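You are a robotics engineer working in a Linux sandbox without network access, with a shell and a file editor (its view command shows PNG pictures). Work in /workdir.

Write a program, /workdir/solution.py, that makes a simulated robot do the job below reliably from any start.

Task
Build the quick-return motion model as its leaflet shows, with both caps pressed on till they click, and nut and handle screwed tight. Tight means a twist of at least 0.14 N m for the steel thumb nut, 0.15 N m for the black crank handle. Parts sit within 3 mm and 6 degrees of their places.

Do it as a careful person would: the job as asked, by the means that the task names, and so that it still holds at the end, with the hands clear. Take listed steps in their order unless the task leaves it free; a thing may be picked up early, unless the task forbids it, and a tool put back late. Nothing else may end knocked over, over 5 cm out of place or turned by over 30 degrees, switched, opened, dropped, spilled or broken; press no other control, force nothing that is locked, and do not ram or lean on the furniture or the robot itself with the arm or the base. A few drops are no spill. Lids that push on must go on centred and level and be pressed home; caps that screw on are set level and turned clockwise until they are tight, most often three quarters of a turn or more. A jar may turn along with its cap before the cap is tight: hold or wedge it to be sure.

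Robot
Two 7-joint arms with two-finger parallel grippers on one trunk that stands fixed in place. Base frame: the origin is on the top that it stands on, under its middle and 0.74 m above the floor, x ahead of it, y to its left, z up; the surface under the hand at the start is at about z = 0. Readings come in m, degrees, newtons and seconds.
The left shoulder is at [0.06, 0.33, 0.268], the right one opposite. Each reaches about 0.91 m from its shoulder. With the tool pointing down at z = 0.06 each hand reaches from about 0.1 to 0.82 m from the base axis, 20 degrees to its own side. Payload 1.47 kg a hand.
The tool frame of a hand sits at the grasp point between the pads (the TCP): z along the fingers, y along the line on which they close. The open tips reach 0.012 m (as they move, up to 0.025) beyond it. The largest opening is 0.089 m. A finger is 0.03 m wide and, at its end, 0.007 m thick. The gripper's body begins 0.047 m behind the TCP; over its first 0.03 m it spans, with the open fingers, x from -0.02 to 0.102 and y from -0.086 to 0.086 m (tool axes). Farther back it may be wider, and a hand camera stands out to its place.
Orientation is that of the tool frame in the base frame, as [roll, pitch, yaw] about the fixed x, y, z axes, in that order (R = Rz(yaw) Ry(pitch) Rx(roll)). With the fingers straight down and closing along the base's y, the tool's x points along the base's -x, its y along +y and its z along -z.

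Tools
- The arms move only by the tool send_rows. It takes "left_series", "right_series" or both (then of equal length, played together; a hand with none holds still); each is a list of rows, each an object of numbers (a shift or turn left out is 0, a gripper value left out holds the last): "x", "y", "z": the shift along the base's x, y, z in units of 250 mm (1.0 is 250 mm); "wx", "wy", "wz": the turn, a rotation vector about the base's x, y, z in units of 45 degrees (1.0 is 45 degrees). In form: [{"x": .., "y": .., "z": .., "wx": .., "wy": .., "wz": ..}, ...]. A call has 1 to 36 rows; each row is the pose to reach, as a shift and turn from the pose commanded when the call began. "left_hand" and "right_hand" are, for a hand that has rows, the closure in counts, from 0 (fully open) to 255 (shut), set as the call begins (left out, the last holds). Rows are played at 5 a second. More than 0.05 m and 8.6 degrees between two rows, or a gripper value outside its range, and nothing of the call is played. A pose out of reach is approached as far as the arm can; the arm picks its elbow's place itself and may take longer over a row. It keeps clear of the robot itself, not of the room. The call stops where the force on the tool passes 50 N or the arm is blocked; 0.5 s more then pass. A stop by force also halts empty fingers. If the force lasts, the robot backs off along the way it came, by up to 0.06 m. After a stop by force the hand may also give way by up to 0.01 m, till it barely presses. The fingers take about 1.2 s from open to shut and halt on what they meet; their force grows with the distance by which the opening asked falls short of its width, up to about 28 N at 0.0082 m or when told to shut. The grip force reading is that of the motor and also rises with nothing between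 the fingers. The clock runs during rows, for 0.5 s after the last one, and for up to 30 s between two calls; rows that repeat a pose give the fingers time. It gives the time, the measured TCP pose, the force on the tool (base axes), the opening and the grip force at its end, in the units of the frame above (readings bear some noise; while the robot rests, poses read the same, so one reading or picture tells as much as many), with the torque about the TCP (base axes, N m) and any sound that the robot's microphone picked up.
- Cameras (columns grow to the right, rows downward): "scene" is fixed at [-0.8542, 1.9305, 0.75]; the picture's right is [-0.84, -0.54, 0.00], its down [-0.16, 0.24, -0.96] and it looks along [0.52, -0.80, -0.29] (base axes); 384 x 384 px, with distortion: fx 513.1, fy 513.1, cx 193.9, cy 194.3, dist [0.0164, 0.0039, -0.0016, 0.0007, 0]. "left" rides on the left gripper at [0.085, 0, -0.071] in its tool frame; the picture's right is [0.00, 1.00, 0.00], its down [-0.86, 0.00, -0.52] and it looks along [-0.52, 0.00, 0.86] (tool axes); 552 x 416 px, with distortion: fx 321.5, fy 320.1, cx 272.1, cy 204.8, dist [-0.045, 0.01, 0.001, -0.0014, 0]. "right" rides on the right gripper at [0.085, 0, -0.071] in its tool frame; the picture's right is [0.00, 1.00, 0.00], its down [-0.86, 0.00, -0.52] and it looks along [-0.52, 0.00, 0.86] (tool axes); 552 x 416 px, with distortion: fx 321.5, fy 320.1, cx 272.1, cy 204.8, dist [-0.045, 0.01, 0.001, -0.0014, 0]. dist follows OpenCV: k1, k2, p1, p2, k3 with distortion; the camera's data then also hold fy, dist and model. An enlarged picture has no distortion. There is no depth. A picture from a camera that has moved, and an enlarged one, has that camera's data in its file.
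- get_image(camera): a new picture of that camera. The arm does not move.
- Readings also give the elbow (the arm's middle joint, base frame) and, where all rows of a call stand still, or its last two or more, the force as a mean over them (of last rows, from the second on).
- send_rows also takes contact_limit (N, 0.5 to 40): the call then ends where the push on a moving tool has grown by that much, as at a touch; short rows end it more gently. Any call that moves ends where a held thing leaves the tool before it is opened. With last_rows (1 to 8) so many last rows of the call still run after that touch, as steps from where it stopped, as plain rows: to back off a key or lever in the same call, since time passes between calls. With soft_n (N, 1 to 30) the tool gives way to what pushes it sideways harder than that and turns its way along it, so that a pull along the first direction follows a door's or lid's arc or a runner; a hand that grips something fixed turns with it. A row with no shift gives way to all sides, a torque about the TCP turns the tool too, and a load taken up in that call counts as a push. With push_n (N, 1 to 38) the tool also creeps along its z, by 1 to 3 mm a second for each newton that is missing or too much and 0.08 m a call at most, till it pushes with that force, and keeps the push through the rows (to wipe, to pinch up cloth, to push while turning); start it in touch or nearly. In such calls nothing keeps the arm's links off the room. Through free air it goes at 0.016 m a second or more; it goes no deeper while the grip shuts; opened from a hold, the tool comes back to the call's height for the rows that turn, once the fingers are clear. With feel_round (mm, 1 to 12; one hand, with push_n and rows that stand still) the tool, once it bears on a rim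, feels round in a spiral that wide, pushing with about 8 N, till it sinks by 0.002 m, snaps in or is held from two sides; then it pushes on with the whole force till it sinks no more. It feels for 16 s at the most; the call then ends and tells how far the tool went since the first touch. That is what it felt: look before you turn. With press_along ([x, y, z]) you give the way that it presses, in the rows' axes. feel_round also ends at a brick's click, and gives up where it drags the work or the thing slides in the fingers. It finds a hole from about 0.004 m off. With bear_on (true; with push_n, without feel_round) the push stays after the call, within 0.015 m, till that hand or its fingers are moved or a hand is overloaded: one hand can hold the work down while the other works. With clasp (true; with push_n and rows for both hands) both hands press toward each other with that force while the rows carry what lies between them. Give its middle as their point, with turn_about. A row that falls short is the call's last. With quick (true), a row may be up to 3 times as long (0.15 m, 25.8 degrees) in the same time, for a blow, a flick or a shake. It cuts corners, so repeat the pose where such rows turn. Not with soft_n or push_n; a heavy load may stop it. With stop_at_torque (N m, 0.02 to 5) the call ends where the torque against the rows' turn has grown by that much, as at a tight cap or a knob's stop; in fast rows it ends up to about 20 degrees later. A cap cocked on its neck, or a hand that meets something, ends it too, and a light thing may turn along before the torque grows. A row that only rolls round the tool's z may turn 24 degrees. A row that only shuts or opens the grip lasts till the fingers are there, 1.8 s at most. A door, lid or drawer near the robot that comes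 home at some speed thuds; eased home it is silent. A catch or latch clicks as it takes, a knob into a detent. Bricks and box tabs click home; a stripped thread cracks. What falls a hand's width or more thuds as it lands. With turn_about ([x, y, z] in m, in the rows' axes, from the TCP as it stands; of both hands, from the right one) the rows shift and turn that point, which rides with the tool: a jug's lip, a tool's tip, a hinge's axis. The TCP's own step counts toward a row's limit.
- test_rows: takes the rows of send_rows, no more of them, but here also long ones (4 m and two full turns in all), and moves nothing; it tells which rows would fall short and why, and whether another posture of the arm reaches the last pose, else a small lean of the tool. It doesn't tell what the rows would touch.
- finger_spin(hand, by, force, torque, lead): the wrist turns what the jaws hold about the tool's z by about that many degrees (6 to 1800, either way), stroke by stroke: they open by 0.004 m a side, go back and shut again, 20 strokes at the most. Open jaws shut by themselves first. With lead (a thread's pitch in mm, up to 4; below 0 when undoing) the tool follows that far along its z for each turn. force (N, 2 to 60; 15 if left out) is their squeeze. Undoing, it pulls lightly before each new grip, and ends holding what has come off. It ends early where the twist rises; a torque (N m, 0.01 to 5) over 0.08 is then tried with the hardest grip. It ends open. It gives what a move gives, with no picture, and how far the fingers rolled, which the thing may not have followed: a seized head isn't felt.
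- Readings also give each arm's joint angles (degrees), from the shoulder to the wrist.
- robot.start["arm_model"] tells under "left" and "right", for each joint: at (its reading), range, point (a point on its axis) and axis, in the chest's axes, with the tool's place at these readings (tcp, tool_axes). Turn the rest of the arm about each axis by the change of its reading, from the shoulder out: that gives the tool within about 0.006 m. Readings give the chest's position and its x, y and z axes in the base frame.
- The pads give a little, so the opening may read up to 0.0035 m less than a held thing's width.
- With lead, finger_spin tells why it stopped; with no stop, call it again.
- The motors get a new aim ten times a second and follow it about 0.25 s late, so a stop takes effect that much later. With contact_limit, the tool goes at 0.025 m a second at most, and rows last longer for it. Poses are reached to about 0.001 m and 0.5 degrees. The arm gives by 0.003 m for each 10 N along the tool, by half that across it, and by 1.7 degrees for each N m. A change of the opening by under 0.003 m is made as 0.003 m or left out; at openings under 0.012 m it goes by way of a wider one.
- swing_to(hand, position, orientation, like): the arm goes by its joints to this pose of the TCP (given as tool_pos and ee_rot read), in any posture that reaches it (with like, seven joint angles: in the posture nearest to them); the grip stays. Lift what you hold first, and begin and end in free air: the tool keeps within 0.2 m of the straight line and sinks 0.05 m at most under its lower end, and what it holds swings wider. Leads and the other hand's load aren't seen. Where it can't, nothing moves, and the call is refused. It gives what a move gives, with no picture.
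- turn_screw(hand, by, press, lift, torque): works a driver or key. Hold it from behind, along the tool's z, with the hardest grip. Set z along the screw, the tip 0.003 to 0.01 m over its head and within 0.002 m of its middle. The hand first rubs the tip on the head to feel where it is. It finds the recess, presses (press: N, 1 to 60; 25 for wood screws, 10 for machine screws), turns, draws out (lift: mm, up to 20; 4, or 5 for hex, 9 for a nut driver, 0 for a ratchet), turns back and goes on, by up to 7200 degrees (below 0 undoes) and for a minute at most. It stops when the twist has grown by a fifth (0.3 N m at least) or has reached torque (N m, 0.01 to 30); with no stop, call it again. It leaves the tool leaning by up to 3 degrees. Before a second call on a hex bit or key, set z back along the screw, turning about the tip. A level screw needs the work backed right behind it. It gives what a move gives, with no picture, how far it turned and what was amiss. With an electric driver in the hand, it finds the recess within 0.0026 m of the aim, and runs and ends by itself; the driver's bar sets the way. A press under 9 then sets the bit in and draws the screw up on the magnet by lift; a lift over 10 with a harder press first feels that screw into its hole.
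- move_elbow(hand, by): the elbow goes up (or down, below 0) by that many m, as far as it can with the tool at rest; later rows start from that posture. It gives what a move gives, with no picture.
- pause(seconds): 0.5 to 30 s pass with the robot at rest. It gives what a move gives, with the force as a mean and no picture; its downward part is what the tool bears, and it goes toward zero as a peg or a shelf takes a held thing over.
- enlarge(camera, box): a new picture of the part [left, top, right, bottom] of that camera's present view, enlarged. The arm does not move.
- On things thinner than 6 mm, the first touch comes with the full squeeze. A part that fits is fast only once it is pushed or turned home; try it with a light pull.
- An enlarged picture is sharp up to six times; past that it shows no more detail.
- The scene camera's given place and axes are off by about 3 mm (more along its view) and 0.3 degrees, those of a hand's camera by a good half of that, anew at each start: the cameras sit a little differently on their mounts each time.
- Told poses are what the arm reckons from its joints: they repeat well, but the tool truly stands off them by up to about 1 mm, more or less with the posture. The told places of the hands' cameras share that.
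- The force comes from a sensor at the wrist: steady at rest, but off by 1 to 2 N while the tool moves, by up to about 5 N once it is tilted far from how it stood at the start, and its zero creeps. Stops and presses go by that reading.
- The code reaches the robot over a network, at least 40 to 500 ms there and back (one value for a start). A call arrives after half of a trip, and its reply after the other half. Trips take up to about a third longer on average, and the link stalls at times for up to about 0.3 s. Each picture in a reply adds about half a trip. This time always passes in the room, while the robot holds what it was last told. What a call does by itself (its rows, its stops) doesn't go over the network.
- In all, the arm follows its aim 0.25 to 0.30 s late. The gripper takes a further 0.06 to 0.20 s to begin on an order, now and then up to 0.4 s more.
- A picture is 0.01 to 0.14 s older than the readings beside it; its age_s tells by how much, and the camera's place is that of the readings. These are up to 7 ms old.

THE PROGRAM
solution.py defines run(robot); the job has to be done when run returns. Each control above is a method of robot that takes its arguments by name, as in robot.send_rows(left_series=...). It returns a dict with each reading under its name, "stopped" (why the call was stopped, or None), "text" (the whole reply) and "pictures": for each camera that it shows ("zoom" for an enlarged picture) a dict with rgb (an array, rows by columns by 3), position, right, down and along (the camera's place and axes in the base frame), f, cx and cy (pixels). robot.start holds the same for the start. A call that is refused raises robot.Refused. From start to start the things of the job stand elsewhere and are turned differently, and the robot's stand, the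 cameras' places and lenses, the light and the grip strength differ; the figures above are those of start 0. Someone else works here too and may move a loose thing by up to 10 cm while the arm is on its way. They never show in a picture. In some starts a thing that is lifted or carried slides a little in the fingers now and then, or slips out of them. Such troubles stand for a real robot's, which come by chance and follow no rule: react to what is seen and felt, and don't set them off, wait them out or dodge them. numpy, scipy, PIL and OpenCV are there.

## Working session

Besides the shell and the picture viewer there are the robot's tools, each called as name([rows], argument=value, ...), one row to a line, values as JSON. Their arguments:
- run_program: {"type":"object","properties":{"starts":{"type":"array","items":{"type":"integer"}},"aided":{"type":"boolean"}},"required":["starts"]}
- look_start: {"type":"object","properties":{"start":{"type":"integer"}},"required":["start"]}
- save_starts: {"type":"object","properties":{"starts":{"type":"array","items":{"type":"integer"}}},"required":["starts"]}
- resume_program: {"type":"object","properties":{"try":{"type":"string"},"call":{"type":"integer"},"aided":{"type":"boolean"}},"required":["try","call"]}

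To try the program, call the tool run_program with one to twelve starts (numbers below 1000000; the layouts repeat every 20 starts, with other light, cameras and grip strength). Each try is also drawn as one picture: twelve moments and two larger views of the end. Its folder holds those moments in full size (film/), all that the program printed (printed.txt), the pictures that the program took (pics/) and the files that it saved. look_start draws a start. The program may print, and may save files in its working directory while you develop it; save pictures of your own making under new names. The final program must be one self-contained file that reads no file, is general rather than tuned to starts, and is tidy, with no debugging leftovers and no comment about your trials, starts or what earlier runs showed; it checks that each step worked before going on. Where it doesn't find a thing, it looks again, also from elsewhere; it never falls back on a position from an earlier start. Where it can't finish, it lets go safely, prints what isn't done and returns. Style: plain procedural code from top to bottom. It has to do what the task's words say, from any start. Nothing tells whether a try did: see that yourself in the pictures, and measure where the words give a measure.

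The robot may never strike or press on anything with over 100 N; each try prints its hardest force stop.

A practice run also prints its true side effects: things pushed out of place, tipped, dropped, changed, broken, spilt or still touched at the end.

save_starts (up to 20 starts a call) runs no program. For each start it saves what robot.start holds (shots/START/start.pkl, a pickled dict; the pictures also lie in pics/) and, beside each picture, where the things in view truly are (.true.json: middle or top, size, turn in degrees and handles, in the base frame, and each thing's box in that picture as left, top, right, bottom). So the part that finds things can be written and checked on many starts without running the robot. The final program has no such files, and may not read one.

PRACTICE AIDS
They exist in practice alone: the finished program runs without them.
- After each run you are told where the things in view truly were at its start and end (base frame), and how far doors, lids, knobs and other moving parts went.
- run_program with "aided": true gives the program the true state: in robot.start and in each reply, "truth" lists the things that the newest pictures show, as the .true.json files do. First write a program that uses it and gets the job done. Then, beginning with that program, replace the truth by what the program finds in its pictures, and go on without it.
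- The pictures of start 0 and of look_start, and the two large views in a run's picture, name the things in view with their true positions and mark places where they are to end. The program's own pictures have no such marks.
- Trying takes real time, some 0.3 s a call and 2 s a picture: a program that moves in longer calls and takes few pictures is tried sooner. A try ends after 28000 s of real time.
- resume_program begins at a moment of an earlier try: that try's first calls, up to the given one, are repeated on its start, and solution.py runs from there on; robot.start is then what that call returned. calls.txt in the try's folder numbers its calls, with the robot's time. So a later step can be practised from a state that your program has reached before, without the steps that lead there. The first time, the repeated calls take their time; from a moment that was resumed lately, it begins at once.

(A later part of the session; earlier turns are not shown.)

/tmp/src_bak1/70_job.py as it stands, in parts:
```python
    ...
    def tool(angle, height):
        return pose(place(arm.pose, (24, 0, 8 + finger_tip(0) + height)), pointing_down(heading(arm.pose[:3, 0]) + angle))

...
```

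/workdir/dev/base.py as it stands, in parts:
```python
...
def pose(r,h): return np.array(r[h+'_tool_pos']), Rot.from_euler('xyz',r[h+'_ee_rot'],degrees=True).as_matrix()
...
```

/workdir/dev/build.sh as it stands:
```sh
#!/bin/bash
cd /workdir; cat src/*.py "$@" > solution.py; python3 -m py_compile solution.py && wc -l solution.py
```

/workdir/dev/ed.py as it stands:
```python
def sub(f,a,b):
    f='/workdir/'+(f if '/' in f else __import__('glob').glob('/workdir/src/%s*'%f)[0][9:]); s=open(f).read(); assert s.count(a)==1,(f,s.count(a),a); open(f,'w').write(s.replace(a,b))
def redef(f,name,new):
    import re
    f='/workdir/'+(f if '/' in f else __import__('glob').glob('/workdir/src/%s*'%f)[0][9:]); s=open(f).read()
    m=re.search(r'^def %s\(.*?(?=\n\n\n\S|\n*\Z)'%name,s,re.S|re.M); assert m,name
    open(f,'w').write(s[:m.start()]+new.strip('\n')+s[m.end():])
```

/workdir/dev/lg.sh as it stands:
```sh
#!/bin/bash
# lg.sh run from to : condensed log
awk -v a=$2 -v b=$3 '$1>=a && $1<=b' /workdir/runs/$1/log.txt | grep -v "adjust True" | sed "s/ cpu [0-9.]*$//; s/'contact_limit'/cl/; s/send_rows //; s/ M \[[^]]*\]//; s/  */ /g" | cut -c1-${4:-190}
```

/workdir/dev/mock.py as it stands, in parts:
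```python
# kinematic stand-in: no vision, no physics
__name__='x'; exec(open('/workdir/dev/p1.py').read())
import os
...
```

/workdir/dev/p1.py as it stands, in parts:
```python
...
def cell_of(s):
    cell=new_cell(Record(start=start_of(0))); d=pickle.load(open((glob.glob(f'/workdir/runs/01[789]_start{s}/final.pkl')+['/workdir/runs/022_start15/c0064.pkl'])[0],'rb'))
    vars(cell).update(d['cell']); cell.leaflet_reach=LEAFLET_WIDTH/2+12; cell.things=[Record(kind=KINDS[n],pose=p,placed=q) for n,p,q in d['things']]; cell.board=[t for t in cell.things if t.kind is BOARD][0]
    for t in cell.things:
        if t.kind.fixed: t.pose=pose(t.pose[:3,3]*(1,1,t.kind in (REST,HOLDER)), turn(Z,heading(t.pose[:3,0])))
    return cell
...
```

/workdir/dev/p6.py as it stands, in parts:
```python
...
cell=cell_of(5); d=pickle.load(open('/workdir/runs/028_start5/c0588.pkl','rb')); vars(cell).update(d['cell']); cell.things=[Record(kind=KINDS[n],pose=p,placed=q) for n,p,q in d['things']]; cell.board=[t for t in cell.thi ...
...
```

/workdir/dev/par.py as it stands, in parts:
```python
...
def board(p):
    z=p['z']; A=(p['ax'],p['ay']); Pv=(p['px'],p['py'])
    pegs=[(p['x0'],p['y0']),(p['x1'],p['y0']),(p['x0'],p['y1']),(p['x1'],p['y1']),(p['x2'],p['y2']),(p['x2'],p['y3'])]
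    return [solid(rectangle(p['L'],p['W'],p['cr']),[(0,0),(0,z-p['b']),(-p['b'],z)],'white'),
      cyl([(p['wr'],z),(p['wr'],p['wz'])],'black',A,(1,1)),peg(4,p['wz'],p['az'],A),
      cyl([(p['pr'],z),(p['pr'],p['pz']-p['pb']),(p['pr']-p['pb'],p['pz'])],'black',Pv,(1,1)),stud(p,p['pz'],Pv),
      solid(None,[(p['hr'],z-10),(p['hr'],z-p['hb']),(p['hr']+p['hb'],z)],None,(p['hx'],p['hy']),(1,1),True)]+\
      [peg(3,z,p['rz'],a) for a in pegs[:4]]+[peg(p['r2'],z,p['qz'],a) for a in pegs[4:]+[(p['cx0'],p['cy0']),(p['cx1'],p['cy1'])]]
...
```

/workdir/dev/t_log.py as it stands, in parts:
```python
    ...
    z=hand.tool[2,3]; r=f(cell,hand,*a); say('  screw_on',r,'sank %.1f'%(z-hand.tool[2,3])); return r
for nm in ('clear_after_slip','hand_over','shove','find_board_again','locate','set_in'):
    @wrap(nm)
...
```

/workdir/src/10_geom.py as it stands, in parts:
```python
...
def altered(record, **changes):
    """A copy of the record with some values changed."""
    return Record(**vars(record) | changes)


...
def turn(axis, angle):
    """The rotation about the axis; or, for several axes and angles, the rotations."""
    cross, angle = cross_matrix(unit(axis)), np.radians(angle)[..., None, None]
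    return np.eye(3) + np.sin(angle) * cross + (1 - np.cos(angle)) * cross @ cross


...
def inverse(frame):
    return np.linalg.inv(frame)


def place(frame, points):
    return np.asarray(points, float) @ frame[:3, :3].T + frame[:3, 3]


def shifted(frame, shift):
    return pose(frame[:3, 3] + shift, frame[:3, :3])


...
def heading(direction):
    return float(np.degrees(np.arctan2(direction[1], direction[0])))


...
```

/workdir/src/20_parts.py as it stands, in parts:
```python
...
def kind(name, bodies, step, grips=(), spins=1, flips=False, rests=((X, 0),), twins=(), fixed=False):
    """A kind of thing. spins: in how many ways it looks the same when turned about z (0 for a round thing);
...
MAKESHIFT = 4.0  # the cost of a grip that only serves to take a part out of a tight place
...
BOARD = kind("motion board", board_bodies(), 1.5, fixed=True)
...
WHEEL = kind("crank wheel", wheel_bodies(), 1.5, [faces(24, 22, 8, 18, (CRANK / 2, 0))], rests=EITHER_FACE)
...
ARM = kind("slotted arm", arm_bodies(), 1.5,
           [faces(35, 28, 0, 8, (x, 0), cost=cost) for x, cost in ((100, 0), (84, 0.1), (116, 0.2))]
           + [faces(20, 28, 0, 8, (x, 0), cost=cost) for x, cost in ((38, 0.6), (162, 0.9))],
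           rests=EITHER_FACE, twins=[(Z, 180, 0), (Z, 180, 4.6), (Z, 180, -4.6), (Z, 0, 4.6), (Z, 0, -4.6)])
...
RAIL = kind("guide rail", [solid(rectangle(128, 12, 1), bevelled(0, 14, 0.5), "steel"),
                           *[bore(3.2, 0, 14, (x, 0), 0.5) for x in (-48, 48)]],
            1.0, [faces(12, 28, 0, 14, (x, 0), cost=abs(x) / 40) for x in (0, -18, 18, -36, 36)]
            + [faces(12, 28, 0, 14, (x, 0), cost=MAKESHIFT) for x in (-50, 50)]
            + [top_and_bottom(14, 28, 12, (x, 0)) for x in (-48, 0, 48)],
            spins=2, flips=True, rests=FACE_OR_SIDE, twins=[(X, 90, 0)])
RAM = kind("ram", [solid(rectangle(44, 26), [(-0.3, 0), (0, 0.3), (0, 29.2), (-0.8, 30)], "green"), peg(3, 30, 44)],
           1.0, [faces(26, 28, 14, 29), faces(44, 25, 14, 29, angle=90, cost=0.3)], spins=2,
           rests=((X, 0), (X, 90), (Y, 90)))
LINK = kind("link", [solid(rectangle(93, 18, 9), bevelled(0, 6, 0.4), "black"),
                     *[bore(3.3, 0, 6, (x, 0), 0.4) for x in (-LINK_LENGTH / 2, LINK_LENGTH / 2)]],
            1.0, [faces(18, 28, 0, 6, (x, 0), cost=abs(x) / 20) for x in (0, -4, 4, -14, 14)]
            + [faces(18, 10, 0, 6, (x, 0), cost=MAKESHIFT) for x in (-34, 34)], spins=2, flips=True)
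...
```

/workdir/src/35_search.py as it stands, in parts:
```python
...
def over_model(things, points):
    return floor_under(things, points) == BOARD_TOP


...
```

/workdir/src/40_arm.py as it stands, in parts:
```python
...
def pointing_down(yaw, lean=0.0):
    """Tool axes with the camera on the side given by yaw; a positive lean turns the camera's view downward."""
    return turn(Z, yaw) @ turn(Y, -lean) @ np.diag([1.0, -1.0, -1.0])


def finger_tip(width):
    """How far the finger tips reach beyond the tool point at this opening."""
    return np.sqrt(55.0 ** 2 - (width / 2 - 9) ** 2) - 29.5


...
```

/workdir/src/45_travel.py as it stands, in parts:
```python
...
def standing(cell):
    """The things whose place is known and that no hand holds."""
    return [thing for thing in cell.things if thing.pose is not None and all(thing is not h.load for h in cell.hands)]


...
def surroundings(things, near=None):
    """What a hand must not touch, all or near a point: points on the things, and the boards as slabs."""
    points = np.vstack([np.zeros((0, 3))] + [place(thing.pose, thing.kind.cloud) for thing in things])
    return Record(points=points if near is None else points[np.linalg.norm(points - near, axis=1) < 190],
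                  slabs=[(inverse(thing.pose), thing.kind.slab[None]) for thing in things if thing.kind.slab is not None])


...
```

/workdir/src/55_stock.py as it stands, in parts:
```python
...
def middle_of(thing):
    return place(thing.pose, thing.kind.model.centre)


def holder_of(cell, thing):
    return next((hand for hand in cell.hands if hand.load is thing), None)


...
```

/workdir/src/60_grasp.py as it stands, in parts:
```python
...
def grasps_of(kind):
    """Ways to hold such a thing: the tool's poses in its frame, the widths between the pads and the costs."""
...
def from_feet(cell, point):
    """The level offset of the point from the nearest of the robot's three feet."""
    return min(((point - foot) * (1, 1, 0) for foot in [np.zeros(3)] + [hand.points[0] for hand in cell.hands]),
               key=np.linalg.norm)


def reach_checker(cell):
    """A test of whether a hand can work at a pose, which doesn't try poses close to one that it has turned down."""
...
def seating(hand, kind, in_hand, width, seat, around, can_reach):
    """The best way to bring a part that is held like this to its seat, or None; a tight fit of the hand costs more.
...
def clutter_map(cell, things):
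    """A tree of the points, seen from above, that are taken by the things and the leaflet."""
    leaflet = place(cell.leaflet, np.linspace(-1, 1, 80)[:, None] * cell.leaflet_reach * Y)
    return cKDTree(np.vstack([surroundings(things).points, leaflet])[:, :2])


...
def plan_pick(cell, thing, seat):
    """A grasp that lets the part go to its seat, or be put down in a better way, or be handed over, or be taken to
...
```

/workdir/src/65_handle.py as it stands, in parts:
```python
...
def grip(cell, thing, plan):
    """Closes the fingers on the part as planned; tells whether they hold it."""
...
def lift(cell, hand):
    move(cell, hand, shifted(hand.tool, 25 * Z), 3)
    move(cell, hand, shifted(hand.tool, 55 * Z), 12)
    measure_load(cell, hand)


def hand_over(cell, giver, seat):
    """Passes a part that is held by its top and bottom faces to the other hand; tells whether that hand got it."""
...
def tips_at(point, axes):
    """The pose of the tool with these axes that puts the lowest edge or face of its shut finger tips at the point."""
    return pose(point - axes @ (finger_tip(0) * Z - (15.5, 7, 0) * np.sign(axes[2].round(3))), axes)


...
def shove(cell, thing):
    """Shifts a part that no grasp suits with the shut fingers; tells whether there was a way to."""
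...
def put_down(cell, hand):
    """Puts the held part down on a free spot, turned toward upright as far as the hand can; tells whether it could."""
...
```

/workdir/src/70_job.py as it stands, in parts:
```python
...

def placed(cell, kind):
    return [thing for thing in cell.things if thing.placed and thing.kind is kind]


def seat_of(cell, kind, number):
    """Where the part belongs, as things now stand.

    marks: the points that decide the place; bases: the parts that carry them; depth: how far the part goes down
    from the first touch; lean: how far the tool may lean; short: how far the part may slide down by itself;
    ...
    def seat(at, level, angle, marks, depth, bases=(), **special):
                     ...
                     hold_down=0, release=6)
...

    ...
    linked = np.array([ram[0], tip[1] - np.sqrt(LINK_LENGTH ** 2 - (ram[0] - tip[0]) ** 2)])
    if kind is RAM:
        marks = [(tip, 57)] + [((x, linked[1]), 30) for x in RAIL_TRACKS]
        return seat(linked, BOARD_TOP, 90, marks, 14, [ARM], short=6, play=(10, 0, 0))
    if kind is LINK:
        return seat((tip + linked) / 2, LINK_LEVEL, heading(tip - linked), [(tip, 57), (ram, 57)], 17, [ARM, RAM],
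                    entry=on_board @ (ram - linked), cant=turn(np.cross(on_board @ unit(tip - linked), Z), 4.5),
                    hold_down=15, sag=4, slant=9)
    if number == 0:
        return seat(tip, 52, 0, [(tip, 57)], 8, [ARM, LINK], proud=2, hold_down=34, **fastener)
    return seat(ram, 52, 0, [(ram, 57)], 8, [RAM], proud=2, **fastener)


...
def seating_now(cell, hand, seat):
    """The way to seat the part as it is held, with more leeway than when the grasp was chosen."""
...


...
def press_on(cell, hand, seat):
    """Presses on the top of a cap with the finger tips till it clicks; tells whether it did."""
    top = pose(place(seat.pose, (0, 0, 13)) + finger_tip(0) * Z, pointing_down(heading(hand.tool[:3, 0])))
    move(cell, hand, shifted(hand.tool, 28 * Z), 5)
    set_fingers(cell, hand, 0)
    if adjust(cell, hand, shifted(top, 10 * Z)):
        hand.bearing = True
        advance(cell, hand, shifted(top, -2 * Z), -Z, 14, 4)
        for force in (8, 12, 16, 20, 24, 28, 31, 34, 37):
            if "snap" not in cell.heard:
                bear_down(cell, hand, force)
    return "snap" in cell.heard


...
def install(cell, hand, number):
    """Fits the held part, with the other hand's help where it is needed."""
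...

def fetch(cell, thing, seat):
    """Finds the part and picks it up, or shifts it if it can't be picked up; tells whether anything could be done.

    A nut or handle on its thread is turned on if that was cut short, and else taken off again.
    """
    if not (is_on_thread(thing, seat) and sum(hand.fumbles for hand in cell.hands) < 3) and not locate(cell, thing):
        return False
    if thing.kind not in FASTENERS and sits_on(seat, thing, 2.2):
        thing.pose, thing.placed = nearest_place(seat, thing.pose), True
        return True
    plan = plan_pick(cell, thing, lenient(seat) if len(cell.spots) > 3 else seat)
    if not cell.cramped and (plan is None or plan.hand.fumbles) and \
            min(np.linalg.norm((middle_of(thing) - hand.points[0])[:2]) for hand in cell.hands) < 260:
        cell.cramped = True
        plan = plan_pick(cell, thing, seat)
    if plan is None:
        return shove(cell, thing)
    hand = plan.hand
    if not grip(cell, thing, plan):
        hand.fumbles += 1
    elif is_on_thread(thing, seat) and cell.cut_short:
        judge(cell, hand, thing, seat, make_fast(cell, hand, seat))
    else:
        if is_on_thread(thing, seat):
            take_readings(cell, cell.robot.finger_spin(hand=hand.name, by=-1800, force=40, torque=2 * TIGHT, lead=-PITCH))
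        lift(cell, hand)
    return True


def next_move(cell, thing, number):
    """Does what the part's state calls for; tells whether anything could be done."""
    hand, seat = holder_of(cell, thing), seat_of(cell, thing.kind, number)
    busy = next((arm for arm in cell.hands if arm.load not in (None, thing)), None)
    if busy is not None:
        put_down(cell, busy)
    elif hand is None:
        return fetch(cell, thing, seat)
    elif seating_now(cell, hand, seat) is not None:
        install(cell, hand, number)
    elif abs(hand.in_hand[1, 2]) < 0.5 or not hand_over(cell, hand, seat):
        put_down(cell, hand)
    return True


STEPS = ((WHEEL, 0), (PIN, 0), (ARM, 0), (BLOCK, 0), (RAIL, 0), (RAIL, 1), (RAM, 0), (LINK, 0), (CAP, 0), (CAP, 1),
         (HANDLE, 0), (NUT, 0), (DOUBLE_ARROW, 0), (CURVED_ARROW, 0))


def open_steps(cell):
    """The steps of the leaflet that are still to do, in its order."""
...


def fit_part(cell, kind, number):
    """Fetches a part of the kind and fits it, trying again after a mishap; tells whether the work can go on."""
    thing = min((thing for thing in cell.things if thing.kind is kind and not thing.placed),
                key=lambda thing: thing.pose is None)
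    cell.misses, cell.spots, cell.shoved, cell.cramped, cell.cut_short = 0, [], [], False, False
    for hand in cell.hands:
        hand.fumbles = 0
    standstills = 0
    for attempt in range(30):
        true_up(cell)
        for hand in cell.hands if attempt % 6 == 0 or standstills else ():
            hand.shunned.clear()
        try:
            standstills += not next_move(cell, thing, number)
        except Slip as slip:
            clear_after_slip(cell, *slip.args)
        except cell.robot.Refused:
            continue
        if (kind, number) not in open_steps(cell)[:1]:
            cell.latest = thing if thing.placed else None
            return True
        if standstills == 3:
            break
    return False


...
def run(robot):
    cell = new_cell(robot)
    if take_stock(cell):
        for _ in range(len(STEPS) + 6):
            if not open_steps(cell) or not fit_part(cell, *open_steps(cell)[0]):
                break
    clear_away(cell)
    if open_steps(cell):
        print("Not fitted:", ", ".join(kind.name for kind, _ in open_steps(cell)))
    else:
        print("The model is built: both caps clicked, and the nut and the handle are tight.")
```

```bash
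cd /workdir; cat dev/p1.py | head -30; cat > dev/q45.py <<'E'
__name__='x'; exec(open('/workdir/dev/p1.py').read())
def subset(kind,seat):
    frames,widths,costs=grasps_of(kind); pitch=np.degrees(np.arccos(np.clip(np.abs(frames[:,2,2]) if kind.flips else -frames[:,2,2],-1,1)))
    idx=np.flatnonzero((pitch<seat.lean)&(costs<MAKESHIFT)); seen={}
    for i in idx[np.argsort(costs[idx]+pitch[idx]/40)]:
        key=tuple(np.round(inverse(frames[i])[:3,0 if kind.spins else 2:].ravel(),1))+((round(frames[i][0,3]/25),) if kind.model.radius>40 else ())
        seen.setdefault(key,i)
    return list(seen.values())
for seed in range(int(sys.argv[1]),int(sys.argv[2])):
    rng=np.random.default_rng(seed); s=seed%20; cell=cell_of(s); cell.cramped=False
    others=[t for t in standing(cell) if t is not cell.board]; tree=clutter_map(cell,others)
    for _ in range(200):
        d=turn(Z,rng.uniform(0,360))@X*rng.uniform(50,100); T=shifted(cell.board.pose,d); pts=place(T,BOARD.cloud[::5])
        if tree.query(pts[:,:2])[0].min()>3 and pts[:,0].min()>55 and min(np.linalg.norm(from_feet(cell,p)) for p in pts[::10])>60: break
    else: print(seed,'no place'); continue
    cell.board.pose=T; bad=[]; t0=time.time()
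    for k,n in STEPS:
        th=[t for t in cell.things if t.kind is k and not t.placed][0]; seat=seat_of(cell,k,n)
        around=surroundings([o for o in standing(cell) if o is not th],seat.pose[:3,3]); frames,widths,costs=grasps_of(k); cr=reach_checker(cell)
        if not any(seating(h,k,inverse(frames[i]),widths[i],seat,around,cr) is not None for i in subset(k,seat) for h in cell.hands): bad.append('%s%d@%s'%(k.name,n,seat.pose[:2,3].round()))
        th.pose=seat.pose; th.placed=True
    print(seed,'L%d'%s,d[:2].round(),T[:2,3].round(),round(heading(T[:3,0])),'%.0fs'%(time.time()-t0),bad,flush=True)
E
(python3 dev/q45.py 0 60 > /tmp/a1.txt 2>&1 &  python3 dev/q45.py 60 120 > /tmp/a2.txt 2>&1; wait); cat /tmp/a1.txt /tmp/a2.txt | grep -v "\[\]$" | cut -c1-220; cat /tmp/a1.txt /tmp/a2.txt | wc -l
```

```text
exec(open('/workdir/dev/lib.py').read())
KINDS={k.name:k for k in list(NAMES.values())+[REST,HOLDER]}
def cell_of(s):
    cell=new_cell(Record(start=start_of(0))); d=pickle.load(open((glob.glob(f'/workdir/runs/01[789]_start{s}/final.pkl')+['/workdir/runs/022_start15/c0064.pkl'])[0],'rb'))
    vars(cell).update(d['cell']); cell.leaflet_reach=LEAFLET_WIDTH/2+12; cell.things=[Record(kind=KINDS[n],pose=p,placed=q) for n,p,q in d['things']]; cell.board=[t for t in cell.things if t.kind is BOARD][0]
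    for t in cell.things:
        if t.kind.fixed: t.pose=pose(t.pose[:3,3]*(1,1,t.kind in (REST,HOLDER)), turn(Z,heading(t.pose[:3,0])))
    return cell
if __name__=='__main__':
  for s in map(int,sys.argv[1:]):
    cell=cell_of(s); out=[]
    for k,n in STEPS:
        th=[t for t in cell.things if t.kind is k and not t.placed][0]; seat=seat_of(cell,k,n); t=time.time(); p=plan_pick(cell,th,seat)
        if p is None: out.append('%s NONE(%.0f) %.0fs'%(k.name[-5:],tilt_of(th.pose),time.time()-t))
        else:
            w=seating(p.hand,k,inverse(p.frame),p.width,seat,surroundings([o for o in cell.things if o is not th],seat.pose[:3,3]),reach_checker(cell))
            out.append('%s %s%.1f+%d p%.0f %s %.0fs'%(k.name[-5:],p.hand.name[0],p.cost,p.opening-p.width,lean_of(p.frame),'LAY(%.0f)'%tilt_of(th.pose) if w is None else 's%d'%w.short,time.time()-t))
        th.pose=seat.pose; th.placed=True
    print(s,' | '.join(out))
Still running in the background as job /tmp/bash_jobs.1000/2d24f0d7ffe6 (pid 3979).
```

```bash
cd /workdir; grep -n "def over_model" -A8 src/*.py; grep -n "def holder_of" -A4 src/*.py; grep -n "def new_cell" -A12 src/*.py; cat /tmp/a1.txt /tmp/a2.txt | grep -v "\[\]$" | cut -c1-220; cat /tmp/a1.txt /tmp/a2.txt | wc -l
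```

```text
src/35_search.py:238:def over_model(things, points):
src/35_search.py-239-    return floor_under(things, points) == BOARD_TOP
src/35_search.py-240-
src/35_search.py-241-
src/35_search.py-242-def height_over_floor(things, kind, frame):
src/35_search.py-243-    points = place(frame, kind.cloud)
src/35_search.py-244-    return (points[:, 2] - floor_under(things, points)).min()
src/35_search.py-245-
src/35_search.py-246-
src/55_stock.py:27:def holder_of(cell, thing):
src/55_stock.py-28-    return next((hand for hand in cell.hands if hand.load is thing), None)
src/55_stock.py-29-
src/55_stock.py-30-
src/55_stock.py-31-def viewpoint(target, yaw, slant, distance, aim=8.0):
src/55_stock.py:9:def new_cell(robot):
src/55_stock.py-10-    cell = Record(robot=robot, hands=[new_hand(name, robot.start) for name in ("left", "right")], wall=-450.0,
src/55_stock.py-11-                  leaflet=pose((515, 0, 0)), leaflet_reach=700.0, middle=0.0, heard="", misses=0, latest=None,
src/55_stock.py-12-                  spots=[], shoved=[], cramped=False, cut_short=False, dead_ends={kind.name: [] for kind in PARTS},
src/55_stock.py-13-                  mast=pose(axes=turn(Z, robot.start.get("head pan, tilt", (0, 0))[0])),
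src/55_stock.py-14-                  board=Record(kind=BOARD, pose=None, placed=False),
src/55_stock.py-15-                  things=[Record(kind=kind, pose=None, placed=False) for kind in PARTS])
src/55_stock.py-16-    cell.things.append(cell.board)
src/55_stock.py-17-    take_readings(cell, robot.start)
src/55_stock.py-18-    centres, radii, _ = arm_balls(cell.hands[1], cell.hands[1].joints)
src/55_stock.py-19-    cell.wall = min(cell.wall, (centres[:, 1] - radii).min() - 12)
src/55_stock.py-20-    return cell
src/55_stock.py-21-
28 L8 [  5. -51.] [260. -87.] -178 27s ['push cap0@[ 193. -165.]']
87 L7 [-81. -38.] [242. -79.] -173 26s ['push cap0@[ 182. -163.]']
88 L8 [-29. -48.] [226. -83.] -178 31s ['push cap0@[ 158. -162.]']
58
```

```bash
cd /workdir; cp -r src bak/src11; cat > /tmp/e.py <<'E'
exec(open('/workdir/dev/ed.py').read())
sub('70','''    if number == 0:
        return seat(tip, 52, 0, [(tip, 57)], 8, [ARM, LINK], proud=2, hold_down=34, **fastener)
    return seat(ram, 52, 0, [(ram, 57)], 8, [RAM], proud=2, **fastener)
''','''    cap = fastener | dict(proud=2, lean=32 if len(cell.spots) > 3 else 8)  # a leaning hand is the last resort
    if number == 0:
        return seat(tip, 52, 0, [(tip, 57)], 8, [ARM, LINK], hold_down=34, **cap)
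    return seat(ram, 52, 0, [(ram, 57)], 8, [RAM], **cap)
''')
sub('70','''    top = pose(place(seat.pose, (0, 0, 13)) + finger_tip(0) * Z, pointing_down(heading(hand.tool[:3, 0])))
''','''    lean = 15 * round(np.degrees(np.arcsin(hand.tool[2, 0])) / 15) * (seat.lean > 15)
    top = tips_at(place(seat.pose, (0, 0, 13)), pointing_down(heading(hand.tool[:3, 0]), lean))
''')
sub('70','''def fetch(cell, thing, seat):
    """Finds the part and picks it up, or shifts it if it can't be picked up; tells whether anything could be done.
''','''def lies_on_model(cell, thing):
    return not (thing.placed or thing.kind.fixed) and over_model(standing(cell), middle_of(thing)[None])[0]


def uncover(cell, thing):
    """Takes the last fitted part off again to get at one that has dropped in among the others; tells whether it did."""
    done = [step for step in STEPS if step not in open_steps(cell)]
    if not lies_on_model(cell, thing) or not done or done[-1][0] not in (ARM, RAIL, RAM, LINK):
        return False
    seat = seat_of(cell, *done[-1])
    cover = min(placed(cell, done[-1][0]), key=lambda part: np.linalg.norm((part.pose - seat.pose)[:3, 3]))
    plan = plan_pick(cell, cover, seat)
    if plan is None or not grip(cell, cover, plan):
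        return False
    cover.placed = False
    lift(cell, plan.hand)
    return True


def fetch(cell, thing, seat):
    """Finds the part and picks it up, or frees it if it can't be picked up; tells whether anything could be done.
''')
sub('70','''        return shove(cell, thing)
''','''        return any(remedy(cell, thing) for remedy in ((shove, uncover) if len(cell.shoved) < 4 else (uncover, shove)))
''')
redef('70','next_move','''def next_move(cell, thing, number):
    """Does what the part's state calls for; tells whether anything could be done.

    Another part that lies loose on the model is taken away first.
    """
    hand, seat = holder_of(cell, thing), seat_of(cell, thing.kind, number)
    stray = next((other for other in standing(cell) if other is not thing and lies_on_model(cell, other)), None)
    busy = next((arm for arm in cell.hands if arm.load is not None and (arm is not hand or stray is not None)), None)
    if busy is not None:
        put_down(cell, busy)
    elif stray is not None:
        return fetch(cell, stray, altered(seat, lean=-90))
    elif hand is None:
        return fetch(cell, thing, seat)
    elif seating_now(cell, hand, seat) is not None:
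        install(cell, hand, number)
    elif abs(hand.in_hand[1, 2]) < 0.5 or not hand_over(cell, hand, seat):
        put_down(cell, hand)
    return True
''')
sub('70','''        for _ in range(len(STEPS) + 6):''','''        for _ in range(2 * len(STEPS)):''')
# the list of steps goes before its first use
s=open('/workdir/src/70_job.py').read()
a=s.index('STEPS = ((WHEEL'); b=s.index('def fit_part(')
block=s[a:b]; s=s[:a]+s[b:]
steps,opener=block.split('\n\n\n',1)
s=s.replace('''def placed(cell, kind):
    return [thing for thing in cell.things if thing.placed and thing.kind is kind]


''',steps+'''


def placed(cell, kind):
    return [thing for thing in cell.things if thing.placed and thing.kind is kind]


'''+opener)
open('/workdir/src/70_job.py','w').write(s)
E
python3 /tmp/e.py; sed -n 1,25p src/70_job.py; grep -n "def floor_under" -A12 src/35_search.py; sed -n 95,123p src/55_stock.py
```

```text
# ---------------------------------------------------------------- the seats on the motion board

STEPS = ((WHEEL, 0), (PIN, 0), (ARM, 0), (BLOCK, 0), (RAIL, 0), (RAIL, 1), (RAM, 0), (LINK, 0), (CAP, 0), (CAP, 1),
         (HANDLE, 0), (NUT, 0), (DOUBLE_ARROW, 0), (CURVED_ARROW, 0))


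def placed(cell, kind):
    return [thing for thing in cell.things if thing.placed and thing.kind is kind]


def open_steps(cell):
    """The steps of the leaflet that are still to do, in its order."""
    return [(kind, number) for kind, number in STEPS if len(placed(cell, kind)) <= number]


def seat_of(cell, kind, number):
    """Where the part belongs, as things now stand.

    marks: the points that decide the place; bases: the parts that carry them; depth: how far the part goes down
    from the first touch; lean: how far the tool may lean; short: how far the part may slide down by itself;
    proud: how high it stands till it is made fast; play: how far it may lie off along its own axes;
    sag, slant: how much lower and how far turned it may look while it is loose;
    entry, cant: the shift and turn with which it is first set on; hold_down: the force that steadies the slotted arm;
228:def floor_under(things, points):
229-    """The height of the table or of the board under each point."""
230-    heights = np.zeros(len(points))
231-    for thing in things:
232-        if thing.kind.slab is not None:
233-            over = (np.abs(place(inverse(thing.pose), points)[:, :2]) < thing.kind.slab[1, :2] - 1).all(1)
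234-            heights[over] = thing.kind.slab[1, 2]
235-    return heights
236-
237-
238-def over_model(things, points):
239-    return floor_under(things, points) == BOARD_TOP
240-
    views += overviews(cell, [(380, y, 0) for y in cell.middle + np.array([-400, 400]) if abs(y) > 430]
                       + [(290, cell.middle + y, 0) for y in (-430, 430, -190, 190)])
    explain(views, cell.board)
    for side in (-1, 1):
        found = candidates([], TRAY, views, lambda points: (points[:, 0] > 200) & (points[:, 0] < 500)
                           & ((points[:, 1] - cell.middle) * side > 170), 4)
        if found and found[0].fit.score > 0.25:
            tray = found[0]
            tray.pose = pose(tray.pose[:3, 3] * (1, 1, 0), turn(Z, heading(tray.pose[:3, 0])))
            for thing in [tray] + fittings_of(tray, views):
                cell.things.append(thing)
                explain(views, thing)
    cell.leaflet, cell.leaflet_reach = find_leaflet(views, cell.middle), LEAFLET_WIDTH / 2 + 12

    def region(points):
        return (on_table(cell, points) & (points[:, 0] > 120) & (points[:, 0] < 590)
                & (np.abs(points[:, 1] - cell.middle) < 600) & ~over_model(standing(cell), points))

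    for least in (0.45, 0.38):
        for kind, parts in itertools.groupby([thing for thing in cell.things if thing.pose is None], lambda thing: thing.kind):
            for thing, lead in zip(parts, leads(cell, kind, views, region)):
                if min(lead.fit.score, support(kind.model, lead.pose, views).score) > least:
                    thing.pose = lead.pose
                    explain(views, thing)
    for thing in cell.things:
        if thing.pose is None and not follow_leads(cell, thing, views, region):
            locate(cell, thing)
    return True
```

```bash
cd /workdir; sed -i 's/altered(seat, lean=-90)/altered(seat, lean=-np.inf)/' src/70_job.py; cat > /tmp/e.py <<'E'
exec(open('/workdir/dev/ed.py').read())
sub('dev/t_log.py',"'hand_over','shove',","'hand_over','shove','uncover',")
E
python3 /tmp/e.py; ls runs/052_start133/c*.pkl; printf "DEV.resume='/workdir/runs/052_start133/c0169.pkl'\nDEV.at=204\nDEV.stop=BLOCK\n" > dev/conf.py; dev/build.sh dev/t_log.py; cat /tmp/a1.txt /tmp/a2.txt | grep -v "\[\]$" | cut -c1-220; cat /tmp/a1.txt /tmp/a2.txt | wc -l; grep -n "STEP\|FAILED" dev/t_log.py | head -3
```

```text
runs/052_start133/c0064.pkl
runs/052_start133/c0097.pkl
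runs/052_start133/c0127.pkl
runs/052_start133/c0169.pkl
2816 solution.py
28 L8 [  5. -51.] [260. -87.] -178 27s ['push cap0@[ 193. -165.]']
87 L7 [-81. -38.] [242. -79.] -173 26s ['push cap0@[ 182. -163.]']
88 L8 [-29. -48.] [226. -83.] -178 31s ['push cap0@[ 158. -162.]']
62
97:    if not r and len(hand.shunned)>n: say('  TRAVEL FAILED',hand.name,hand.tool[:3,3],'->',goal[:3,3],'lean %.0f yaw %.0f'%(lean_of(goal),heading(goal[:3,0])))
119:    checkpoint(cell,'c%04d.pkl'%DEV.calls); say('STEP',kind.name,number); r=f(cell,kind,number)
120:    if not r: say('FAILED',kind.name)
```

```bash
cd /workdir; printf "DEV.resume='/workdir/runs/052_start133/c0169.pkl'\nDEV.at=204\nDEV.stop=RAIL\n" > dev/conf.py; dev/build.sh dev/t_log.py
```

```text
2816 solution.py
```

resume_program(try="052_start133", call=204, aided=true)

```text
start 133: the program ran to its end; ended at 594 s after 209 calls; force stops 0; side effects: none; picture: runs/053_start133/film.png
truly, at the start (base frame, m): motion board middle [0.316, -0.043, 0.028], turned -87.0 degrees; blue crank wheel middle [0.187, 0.204, 0.026], turned -21.0 degrees; orange timing pin middle [0.481, 0.272, 0.026], turned -107.0 degrees; yellow slotted arm middle [0.25, 0.309, 0.02], turned 174.0 degrees; brass slide block middle [0.401, 0.36, 0.013], turned -69.0 degrees; guide rail middle [0.284, -0.255, 0.015], turned -90.0 degrees; guide rail middle [0.353, -0.469, 0.015], turned -85.0 degrees; green ram middle [0.247, -0.313, 0.03], turned -13.0 degrees; black link middle [0.271, -0.433, 0.021], turned 0.0 degrees; curved red arrow middle [0.355, -0.343, 0.014], turned -134.0 degrees; double red arrow middle [0.512, -0.325, 0.014], turned -8.0 degrees; white push cap middle [0.42, 0.181, 0.015], turned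 -107.0 degrees; white push cap middle [0.255, 0.309, 0.015], turned -102.0 degrees; steel thumb nut middle [0.525, 0.305, 0.009], turned -6.0 degrees; black crank handle middle [0.409, 0.274, 0.019], turned -52.0 degrees; parts board middle [0.356, -0.355, 0.009], turned -90.0 degrees
truly, at the end (base frame, m): motion board middle [0.316, -0.043, 0.028], turned -87.0 degrees; blue crank wheel middle [0.346, -0.011, 0.038], turned -88.0 degrees; orange timing pin middle [0.313, -0.013, 0.026], turned -76.0 degrees; yellow slotted arm middle [0.368, -0.01, 0.048], turned -75.0 degrees; brass slide block middle [0.368, -0.01, 0.042], turned 105.0 degrees; guide rail middle [0.283, -0.109, 0.023], turned -87.0 degrees; guide rail middle [0.353, -0.469, 0.015], turned -85.0 degrees; green ram middle [0.247, -0.313, 0.03], turned -13.0 degrees; black link middle [0.271, -0.433, 0.021], turned 0.0 degrees; curved red arrow middle [0.355, -0.343, 0.014], turned -134.0 degrees; double red arrow middle [0.512, -0.325, 0.014], turned -8.0 degrees; white push cap middle [0.42, 0.181, 0.015], turned -107.0 degrees; white push cap middle [0.255, 0.309, 0.015], turned -102.0 degrees; steel thumb nut middle [0.525, 0.305, 0.009], turned -6.0 degrees; black crank handle middle [0.409, 0.274, 0.019], turned -52.0 degrees; parts board middle [0.356, -0.355, 0.009], turned -90.0 degrees
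Not fitted: guide rail, ram, link, push cap, push cap, crank handle, thumb nut, double arrow, curved arrow
```

```bash
cd /workdir; cat /tmp/a1.txt /tmp/a2.txt | grep -v "\[\]$" | cut -c1-220; cat /tmp/a1.txt /tmp/a2.txt | wc -l; dev/lg.sh 053_start133 200 420 170 | grep -v "adjust\|REFUSED\|  load\|advance" | head -60; printf "DEV.resume='/workdir/runs/052_start127/c0435.pkl'\n" > dev/conf.py; dev/build.sh dev/t_log.py
```

```text
28 L8 [  5. -51.] [260. -87.] -178 27s ['push cap0@[ 193. -165.]']
48 L8 [  8. -60.] [263. -95.] -178 26s ['push cap0@[ 196. -174.]']
87 L7 [-81. -38.] [242. -79.] -173 26s ['push cap0@[ 182. -163.]']
88 L8 [-29. -48.] [226. -83.] -178 31s ['push cap0@[ 158. -162.]']
120
 204 0 STEP slide block 0
 208 302 inspect slide block False [399.1 359.2 13.2] s0.00 err [ 39.1 344.2 -23.8] tilt 1/90
 247 338 inspect slide block True [359.4 15.9 35.8] s0.66 err [-0.6 0.9 -1.2] tilt 90/90
 247 338 plan None
 247 338 SHOVE False
 247 338 plan left cost 0.97 open +18 pitch 0 lean 0 yaw -75 at [38. 0. -4.]
 255 368 grip True w 20.0/20.0
 259 372 load e0.64 d [-0.03, -0.02, -0.14] [ 0. -0.8 0.1] err [-1. 0.1 -0.2] tilt 1/3
 259 372 UNCOVER True
 259 372 STEP slotted arm 0
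 266 387 put_down True [262.7 273.1 98.3] lean 5
 270 392 inspect slide block True [359.7 15.7 36.8] s0.69 err [-0.3 0.7 -0.2] tilt 90/90
 270 392 plan left cost 6.22 open +7 pitch 60 lean 30 yaw -148 at [0. 2.2 6.2]
 277 411 grip True w 20.0/20.0
 280 415 load e0.70 d [0.33, 0.0, 0.25] [ 0. 1. -0.] err [-0.7 0.9 -0.7] tilt 91/88
 287 430 put_down True [397.2 327.4 80.5] lean 40
 307 448 inspect slotted arm True [318.8 257.9 19.3] s0.62 err [-0.2 -0.1 -0.7] tilt 0/0
 307 448 plan left cost 1.12 open +18 pitch 0 lean 0 yaw -16 at [100. 0. 1.5]
 315 464 grip True w 34.8/35.0
 319 468 load e0.65 d [0.01, -0.04, 0.28] [ 0.1 -0.1 -0. ] err [-0.7 0.2 -0.9] tilt 0/0
 325 473 seat True board e0.66 d[-0.4 0.7 0.1] wheel e0.65 d[-0.5 0.8 -0.2]
 328 476 load e0.67 d [0.01, 0.01, -0.12] [-0. 0. 0.] err [-0.2 0. 0.5] tilt 0/0
 330 484 . {cl: 5} | row 27 (left hand): TOUCH {} at [367.5 -7.7 63.1] F [0.1, -0.2, 0.5] w 34.8 rot [179.8, 0.0, -74.8] 
 330 484 slide_on True short 0 height -0.1 goal z 63.2 err [-0.5 0.4 -0.1] tilt 0/0
 343 496 true_pose e0.62 d [ 0.7 0.1 -0.2] [0. 0. 0.] err [ 0.2 0.5 -0.3] tilt 0/0 arm [0]
 343 496 seated True e0.62 d [ 0.6 0. -0. ] truth vs seat err [-0.5 0.4 -0.1] tilt 0/0
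 343 496 STEP slide block 0
 347 504 inspect slide block True [352.6 327.4 13. ] s0.63 err [-0.4 0.4 -0. ] tilt 0/180
 347 504 plan left cost 2.67 open +18 pitch 0 lean 0 yaw -0 at [0. 0. 4.5]
 354 517 grip True w 20.0/20.0
 357 521 load e0.79 d [0.02, -0.04, 0.42] [ 0. 0.3 -0. ] err [-0.1 -0.4 -0.4] tilt 0/180
 361 525 seat True board e0.70 d[ 0.3 -0.5 0.2] wheel e0.67 d[-0.2 -0.4 0.2] d arm e0.70 d[ 0.2 -0.4 0.4]
 363 527 load e0.77 d [0.03, 0.05, -0.06] [ 0. -0.1 0. ] err [-0.1 0.9 -0.5] tilt 0/179
 365 534 slide_on True short 5 height -1.7 goal z 66.8 err [-0.5 0. -4.2] tilt 0/179
 372 542 true_pose e0.76 d [-0.2 0.3 0.4] [-0.2 -0. -0.6] err [-0.7 0.4 0.1] tilt 0/180 arm [0]
 372 542 seated True e0.33 d [-0.1 0.5 0. ] truth vs seat err [-0.5 0. -0.2] tilt 0/180
 372 542 STEP guide rail 0
 379 549 inspect guide rail True [ 283.6 -255.4 14.6] s0.43 err [-0.4 -0.4 -0.4] tilt 0/0
 379 549 plan right cost 0.98 open +18 pitch 0 lean 0 yaw 0 at [0. 0. 2.5]
 387 565 grip True w 12.0/12.0
 391 569 load e0.66 d [-0.13, -0.03, -0.16] [-0. -0.1 0.1] err [-0.3 0.4 -0.6] tilt 0/0
 397 573 seat True board e0.57 d[-0.1 0.6 0.3]
 400 575 load e0.62 d [-0.0, 0.01, -0.01] [ 0. 0. -0.1] err [-0.5 -0. -0.9] tilt 0/0
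 402 582 . {cl: 5} | row 19 (right hand): TOUCH {} at [ 282.9 -108.7 43.9] F [0.6, -0.5, 0.0] w 12.0 rot [-179.9, 0.0, 3.1] 
 402 582 slide_on True short 0 height -0.2 goal z 44.1 err [-0.1 0.6 -0. ] tilt 0/0
 411 590 true_pose e0.54 d [ 0.2 -0.2 -0.3] [-0.6 -0.5 -0.2] err [ 0.1 0.4 -0.3] tilt 1/0 arm [0]
 411 590 seated True e0.38 d [ 0.4 -0.1 -0. ] truth vs seat err [-0.1 0.6 -0. ] tilt 0/0
 413 594 END real 365 cpu 58 rss 293
2816 solution.py
```

resume_program(try="052_start127", call=435, aided=true)

```text
start 127: the program ran to its end; ended at 1347 s after 329 calls; force stops 0; side effects: none; picture: runs/054_start127/film.png
truly, at the start (base frame, m): motion board middle [0.322, -0.041, 0.028], turned -173.0 degrees; blue crank wheel middle [0.187, 0.228, 0.027], turned 158.0 degrees; orange timing pin middle [0.454, 0.215, 0.026], turned -177.0 degrees; yellow slotted arm middle [0.24, 0.428, 0.02], turned -1.0 degrees; brass slide block middle [0.403, 0.172, 0.013], turned -77.0 degrees; guide rail middle [0.355, -0.493, 0.013], turned 111.0 degrees; guide rail middle [0.284, -0.303, 0.015], turned -90.0 degrees; green ram middle [0.185, -0.361, 0.027], turned 89.0 degrees; black link middle [0.271, -0.433, 0.021], turned 0.0 degrees; curved red arrow middle [0.413, -0.355, 0.014], turned -128.0 degrees; double red arrow middle [0.519, -0.454, 0.013], turned -12.0 degrees; white push cap middle [0.461, 0.395, 0.015], turned 174.0 degrees; white push cap middle [0.303, 0.27, 0.015], turned -31.0 degrees; steel thumb nut middle [0.399, 0.333, 0.015], turned -64.0 degrees; black crank handle middle [0.474, 0.346, 0.019], turned -71.0 degrees; motion model leaflet middle [0.622, 0.019, 0.133], turned -93.0 degrees
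truly, at the end (base frame, m): motion board middle [0.251, -0.1, 0.028], turned -173.0 degrees; blue crank wheel middle [0.284, -0.129, 0.038], turned -175.0 degrees; orange timing pin middle [0.281, -0.096, 0.026], turned 132.0 degrees; yellow slotted arm middle [0.287, -0.151, 0.049], turned -161.0 degrees; brass slide block middle [0.286, -0.151, 0.042], turned -159.0 degrees; guide rail middle [0.144, -0.077, 0.023], turned -173.0 degrees; guide rail middle [0.183, -0.072, 0.023], turned 7.0 degrees; green ram middle [0.167, -0.114, 0.038], turned 6.0 degrees; black link middle [0.179, -0.149, 0.048], turned 108.0 degrees; curved red arrow middle [0.281, -0.072, 0.022], turned -173.0 degrees; double red arrow middle [0.112, -0.081, 0.022], turned -173.0 degrees; white push cap middle [0.167, -0.114, 0.058], turned 75.0 degrees; white push cap middle [0.19, -0.185, 0.058], turned -45.0 degrees; steel thumb nut middle [0.384, -0.117, 0.051], turned -130.0 degrees; black crank handle middle [0.286, -0.151, 0.058], turned -145.0 degrees; parts board middle [0.356, -0.355, 0.009], turned -90.0 degrees
The model is built: both caps clicked, and the nut and the handle are tight.
```

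```bash
cd /workdir; dev/lg.sh 054_start127 500 640 210 | grep -v "REFUSED\|  load" | head -70; cp -r src bak/src12
```

```text
 503 698 inspect push cap True [460. -41.5 6.8] s0.72 err [-0. -0.5 -0.2] tilt 0/0
 503 698 plan right cost 0.70 open +18 pitch 0 lean 0 yaw 30 at [0. 0. 1.5]
 509 715 advance left -0.1 F [ 0.5 0.9 -0.1] off [0.08, 0.14]
 510 717 grip True w 15.5/16.0
 513 721 load e0.70 d [0.15, 0.02, -0.36] [0. 0.4 0. ] err [ 0.2 -0.8 0. ] tilt 0/0
 516 727 advance left 0.7 F [ 0.4 1. -0.1] off [-0.28, -0.04]
 520 733 put_down True [460.1 -40.4 80.2] lean 0
 524 736 inspect push cap True [460.2 -40.5 7.5] s0.75 err [ 0.2 -0.5 0.5] tilt 0/0
 524 736 plan left cost 2.32 open +18 pitch 15 lean 15 yaw -47 at [ 0.3 -0.3 4.6]
 531 759 advance left -0.3 F [-0.2 -0.3 0.9] off [-0.11, -0.24]
 532 760 grip True w 15.8/16.0
 535 764 load e0.72 d [-0.48, 0.01, 0.35] [-0. 0.2 -0. ] err [-0.1 -0.6 1. ] tilt 0/0
 538 768 seat True board e0.64 d[ 0.2 -0.3 -0.2]
 542 777 advance left 2.0 F [-1.5 0.1 4.7] off [0.09, 0.43]
 543 779 . {'push_n': 8} | {} at [ 360.5 -125.9 69.6] F [-0.9, -0.4, 8.5] w 0.0 rot [-180.0, -0.1, 18.3] 
 544 781 . {'push_n': 15} | {} at [ 360.5 -125.9 69.6] F [0.0, -1.0, 15.1] w 0.0 rot [-179.9, -0.1, 18.4] 
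 545 783 . {'push_n': 22} | {} at [ 360.5 -126. 69.6] F [-0.3, -0.2, 22.5] w 0.0 rot [-179.7, -0.2, 18.4] 
 546 785 . {'push_n': 27} | {} at [ 360.6 -126. 69.6] F [-0.7, 1.1, 27.5] w 0.0 rot [-179.5, -0.1, 18.4] 
 547 787 . {'push_n': 31} | {} at [ 360.6 -126. 69.5] F [0.2, 0.8, 30.9] w 0.0 rot [-179.5, -0.2, 18.3] 
 548 789 . {'push_n': 34} | {} at [ 360.6 -126. 69.5] F [-0.9, 0.1, 33.3] w 0.0 rot [-179.5, -0.1, 18.3] 
 548 789 steady True right height -0.1 [-0.9 0.1 33.3]
 548 789 TRAVEL FAILED left [400.1 340.3 320.3] -> [ 177.3 -154.4 109.3] lean 15 yaw -68
 548 789 TRAVEL FAILED left [400.1 340.3 320.3] -> [ 154. -163.6 109.3] lean 15 yaw -68
 548 789 TRAVEL FAILED left [400.1 340.3 320.3] -> [ 144.6 -194.2 109.3] lean 15 yaw -68
 548 789 TRAVEL FAILED left [400.1 340.3 320.3] -> [ 177.3 -154.4 134.3] lean 15 yaw -68
 553 800 seat True board e0.76 d[-0. 0.4 0.6] d arm e0.75 d[ 0.6 -0.2 0.2] link e0.75 d[ 0.4 0.2 -0.7]
 558 806 seat True board e0.69 d[ 0.1 -0.6 -0.5]
 562 814 advance left 2.0 F [-1. 0.3 4.5] off [-0.02, 0.44]
 563 816 . {'push_n': 8} | {} at [ 360.8 -126.2 69.6] F [-1.0, -0.3, 8.2] w 0.0 rot [-179.8, -0.1, 18.9] 
 564 818 . {'push_n': 15} | {} at [ 360.8 -126.2 69.6] F [0.1, -0.5, 15.1] w 0.0 rot [-179.7, -0.1, 18.9] 
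 565 820 . {'push_n': 22} | {} at [ 360.8 -126.2 69.6] F [-0.8, 0.0, 22.6] w 0.0 rot [-179.8, -0.1, 18.9] 
 566 822 . {'push_n': 27} | {} at [ 360.8 -126.2 69.6] F [-1.1, -0.6, 28.4] w 0.0 rot [-179.7, -0.2, 18.9] 
 567 824 . {'push_n': 31} | {} at [ 360.8 -126.3 69.5] F [-0.7, -0.5, 31.8] w 0.0 rot [-179.5, -0.1, 18.9] 
 568 826 . {'push_n': 34} | {} at [ 360.9 -126.3 69.5] F [-2.6, 0.1, 35.9] w 0.0 rot [-179.6, -0.1, 18.9] 
 568 826 steady True right height -0.2 [-2.6 0.1 35.9]
 572 829 seat True board e0.78 d[-0.1 0.5 0.1] d arm e0.72 d[0.4 0.8 0.2] link e0.67 d[-0. 0.5 -0.1]
 574 831 load e0.75 d [-0.1, 0.01, -0.25] [-0. 0. -0.] err [ 0.5 -0. 0.7] tilt 0/0
 576 836 . {cl: 5} | row 15 (left hand): TOUCH {} at [ 186.5 -180. 82.1] F [-0.3, 0.1, 1.3] w 15.5 rot [-179.9, -14.9, -53.7] 
 576 836 advance left 2.7 F [-0.3 0.1 1.3] off [0.32, -0.32]
 576 836 slide_on True short 0 height 0.7 goal z 81.4 err [-0.6 -0.1 -0.3] tilt 0/0
 581 845 . {cl: 4} | row 13 (left hand): TOUCH {} at [ 194.1 -191.3 92.8] F [-0.2, 0.0, 1.2] w 0.0 rot [-179.9, -14.9, -53.7] 
 581 845 advance left 1.7 F [-0.2 0. 1.2] off [-0.39, -0.31]
 582 847 . {'push_n': 8} | {} at [ 194.3 -191.7 92.2] F [-0.5, 0.6, 8.3] w 0.0 rot [180.0, -15.2, -53.7] 
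 583 849 . {'push_n': 12} | {} at [ 194.6 -192.5 91.3] F [-0.8, 1.3, 12.0] w 0.0 rot [179.9, -15.3, -53.6] 
 584 851 . {'push_n': 16} | {} at [ 195. -194.4 90.1] F [-0.6, 1.2, 15.6] w 0.0 rot [179.8, -15.1, -53.7] 
 585 853 . {'push_n': 20} | {} at [ 195.3 -195.3 89.4] F [0.2, 1.0, 20.3] w 0.0 rot [179.8, -14.5, -53.7] 
 586 855 . {'push_n': 24} | {'heard': 'snap'} at [ 195.6 -196.3 87.8] F [0.5, 0.9, 23.6] w 0.0 rot [-180.0, -13.8, -53.9] 
 586 855 press_on True height -2.2
 592 863 STEP push cap 1
 598 870 inspect push cap True [460.9 395.1 14.8] s0.68 err [-0.1 0.1 -0.2] tilt 0/0
 598 870 plan left cost 0.65 open +18 pitch 0 lean 0 yaw 16 at [0. 0. 1.5]
 604 879 advance left 0.3 F [-0.4 -0.3 0.5] off [-0.01, 0.24]
 605 881 grip True w 15.8/16.0
 608 885 load e0.63 d [0.02, -0.0, 0.06] [-0. 0.3 0. ] err [ 0.6 -0.1 0.4] tilt 0/0
 612 889 seat True board e0.63 d[ 0.1 0.1 -0.1] ram e0.61 d[ 0.6 -0.9 -0.4]
 614 891 load e0.67 d [-0.21, 0.01, -1.42] [-0. 0. -0.] err [ 0.1 -0.3 -0.6] tilt 0/0
 616 896 . {cl: 5} | row 16 (left hand): TOUCH {} at [ 167.5 -115.6 78.6] F [-0.5, 0.3, 1.4] w 15.5 rot [179.9, 0.5, -83.4] 
 616 896 advance left 2.5 F [-0.5 0.3 1.4] off [0.37, -0.53]
 616 896 slide_on True short 0 height 0.5 goal z 78.1 err [-0.9 0.3 -0.4] tilt 0/1
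 621 904 . {cl: 4} | row 13 (left hand): TOUCH {} at [ 167.2 -115.1 90.1] F [-0.5, 0.1, 1.2] w 0.0 rot [179.7, -0.1, -83.4] 
 621 904 advance left 2.2 F [-0.5 0.1 1.2] off [0.13, -0.38]
 622 906 . {'push_n': 8} | {} at [ 167.4 -116. 89.7] F [-0.6, -0.2, 6.8] w 0.0 rot [-179.9, -0.2, -83.4] 
 623 908 . {'push_n': 12} | {} at [ 167.4 -116.3 89.5] F [0.0, 1.9, 12.2] w 0.0 rot [-179.8, -0.3, -83.4] 
 624 910 . {'push_n': 16} | {} at [ 167.3 -116.2 89.4] F [0.1, 0.1, 14.9] w 0.0 rot [-179.8, -0.6, -83.4] 
 625 912 . {'push_n': 20} | {} at [ 167.5 -116.4 89.3] F [-0.7, 0.6, 19.6] w 0.0 rot [-179.8, -0.8, -83.4] 
 626 914 . {'push_n': 24} | {} at [ 167.4 -116.6 89.1] F [-0.6, 0.7, 24.6] w 0.0 rot [-179.7, -1.0, -83.4] 
 627 916 . {'push_n': 28} | {'heard': 'snap'} at [ 167.6 -116.6 88.3] F [-1.0, 0.9, 27.7] w 0.0 rot [-179.8, -1.1, -83.5] 
 627 916 press_on True height -1.6
 630 920 STEP crank handle 0
 634 926 inspect crank handle True [474. 345.6 18.8] s0.68 err [-0. -0.4 -0.2] tilt 0/0
```

```bash
cd /workdir; : > dev/conf.py; dev/build.sh dev/t_log.py; df -h /workdir | tail -1; du -sh runs
```

```text
2816 solution.py
/dev/vda        252G  9.6G   72G  12% /
8.1G	runs
```

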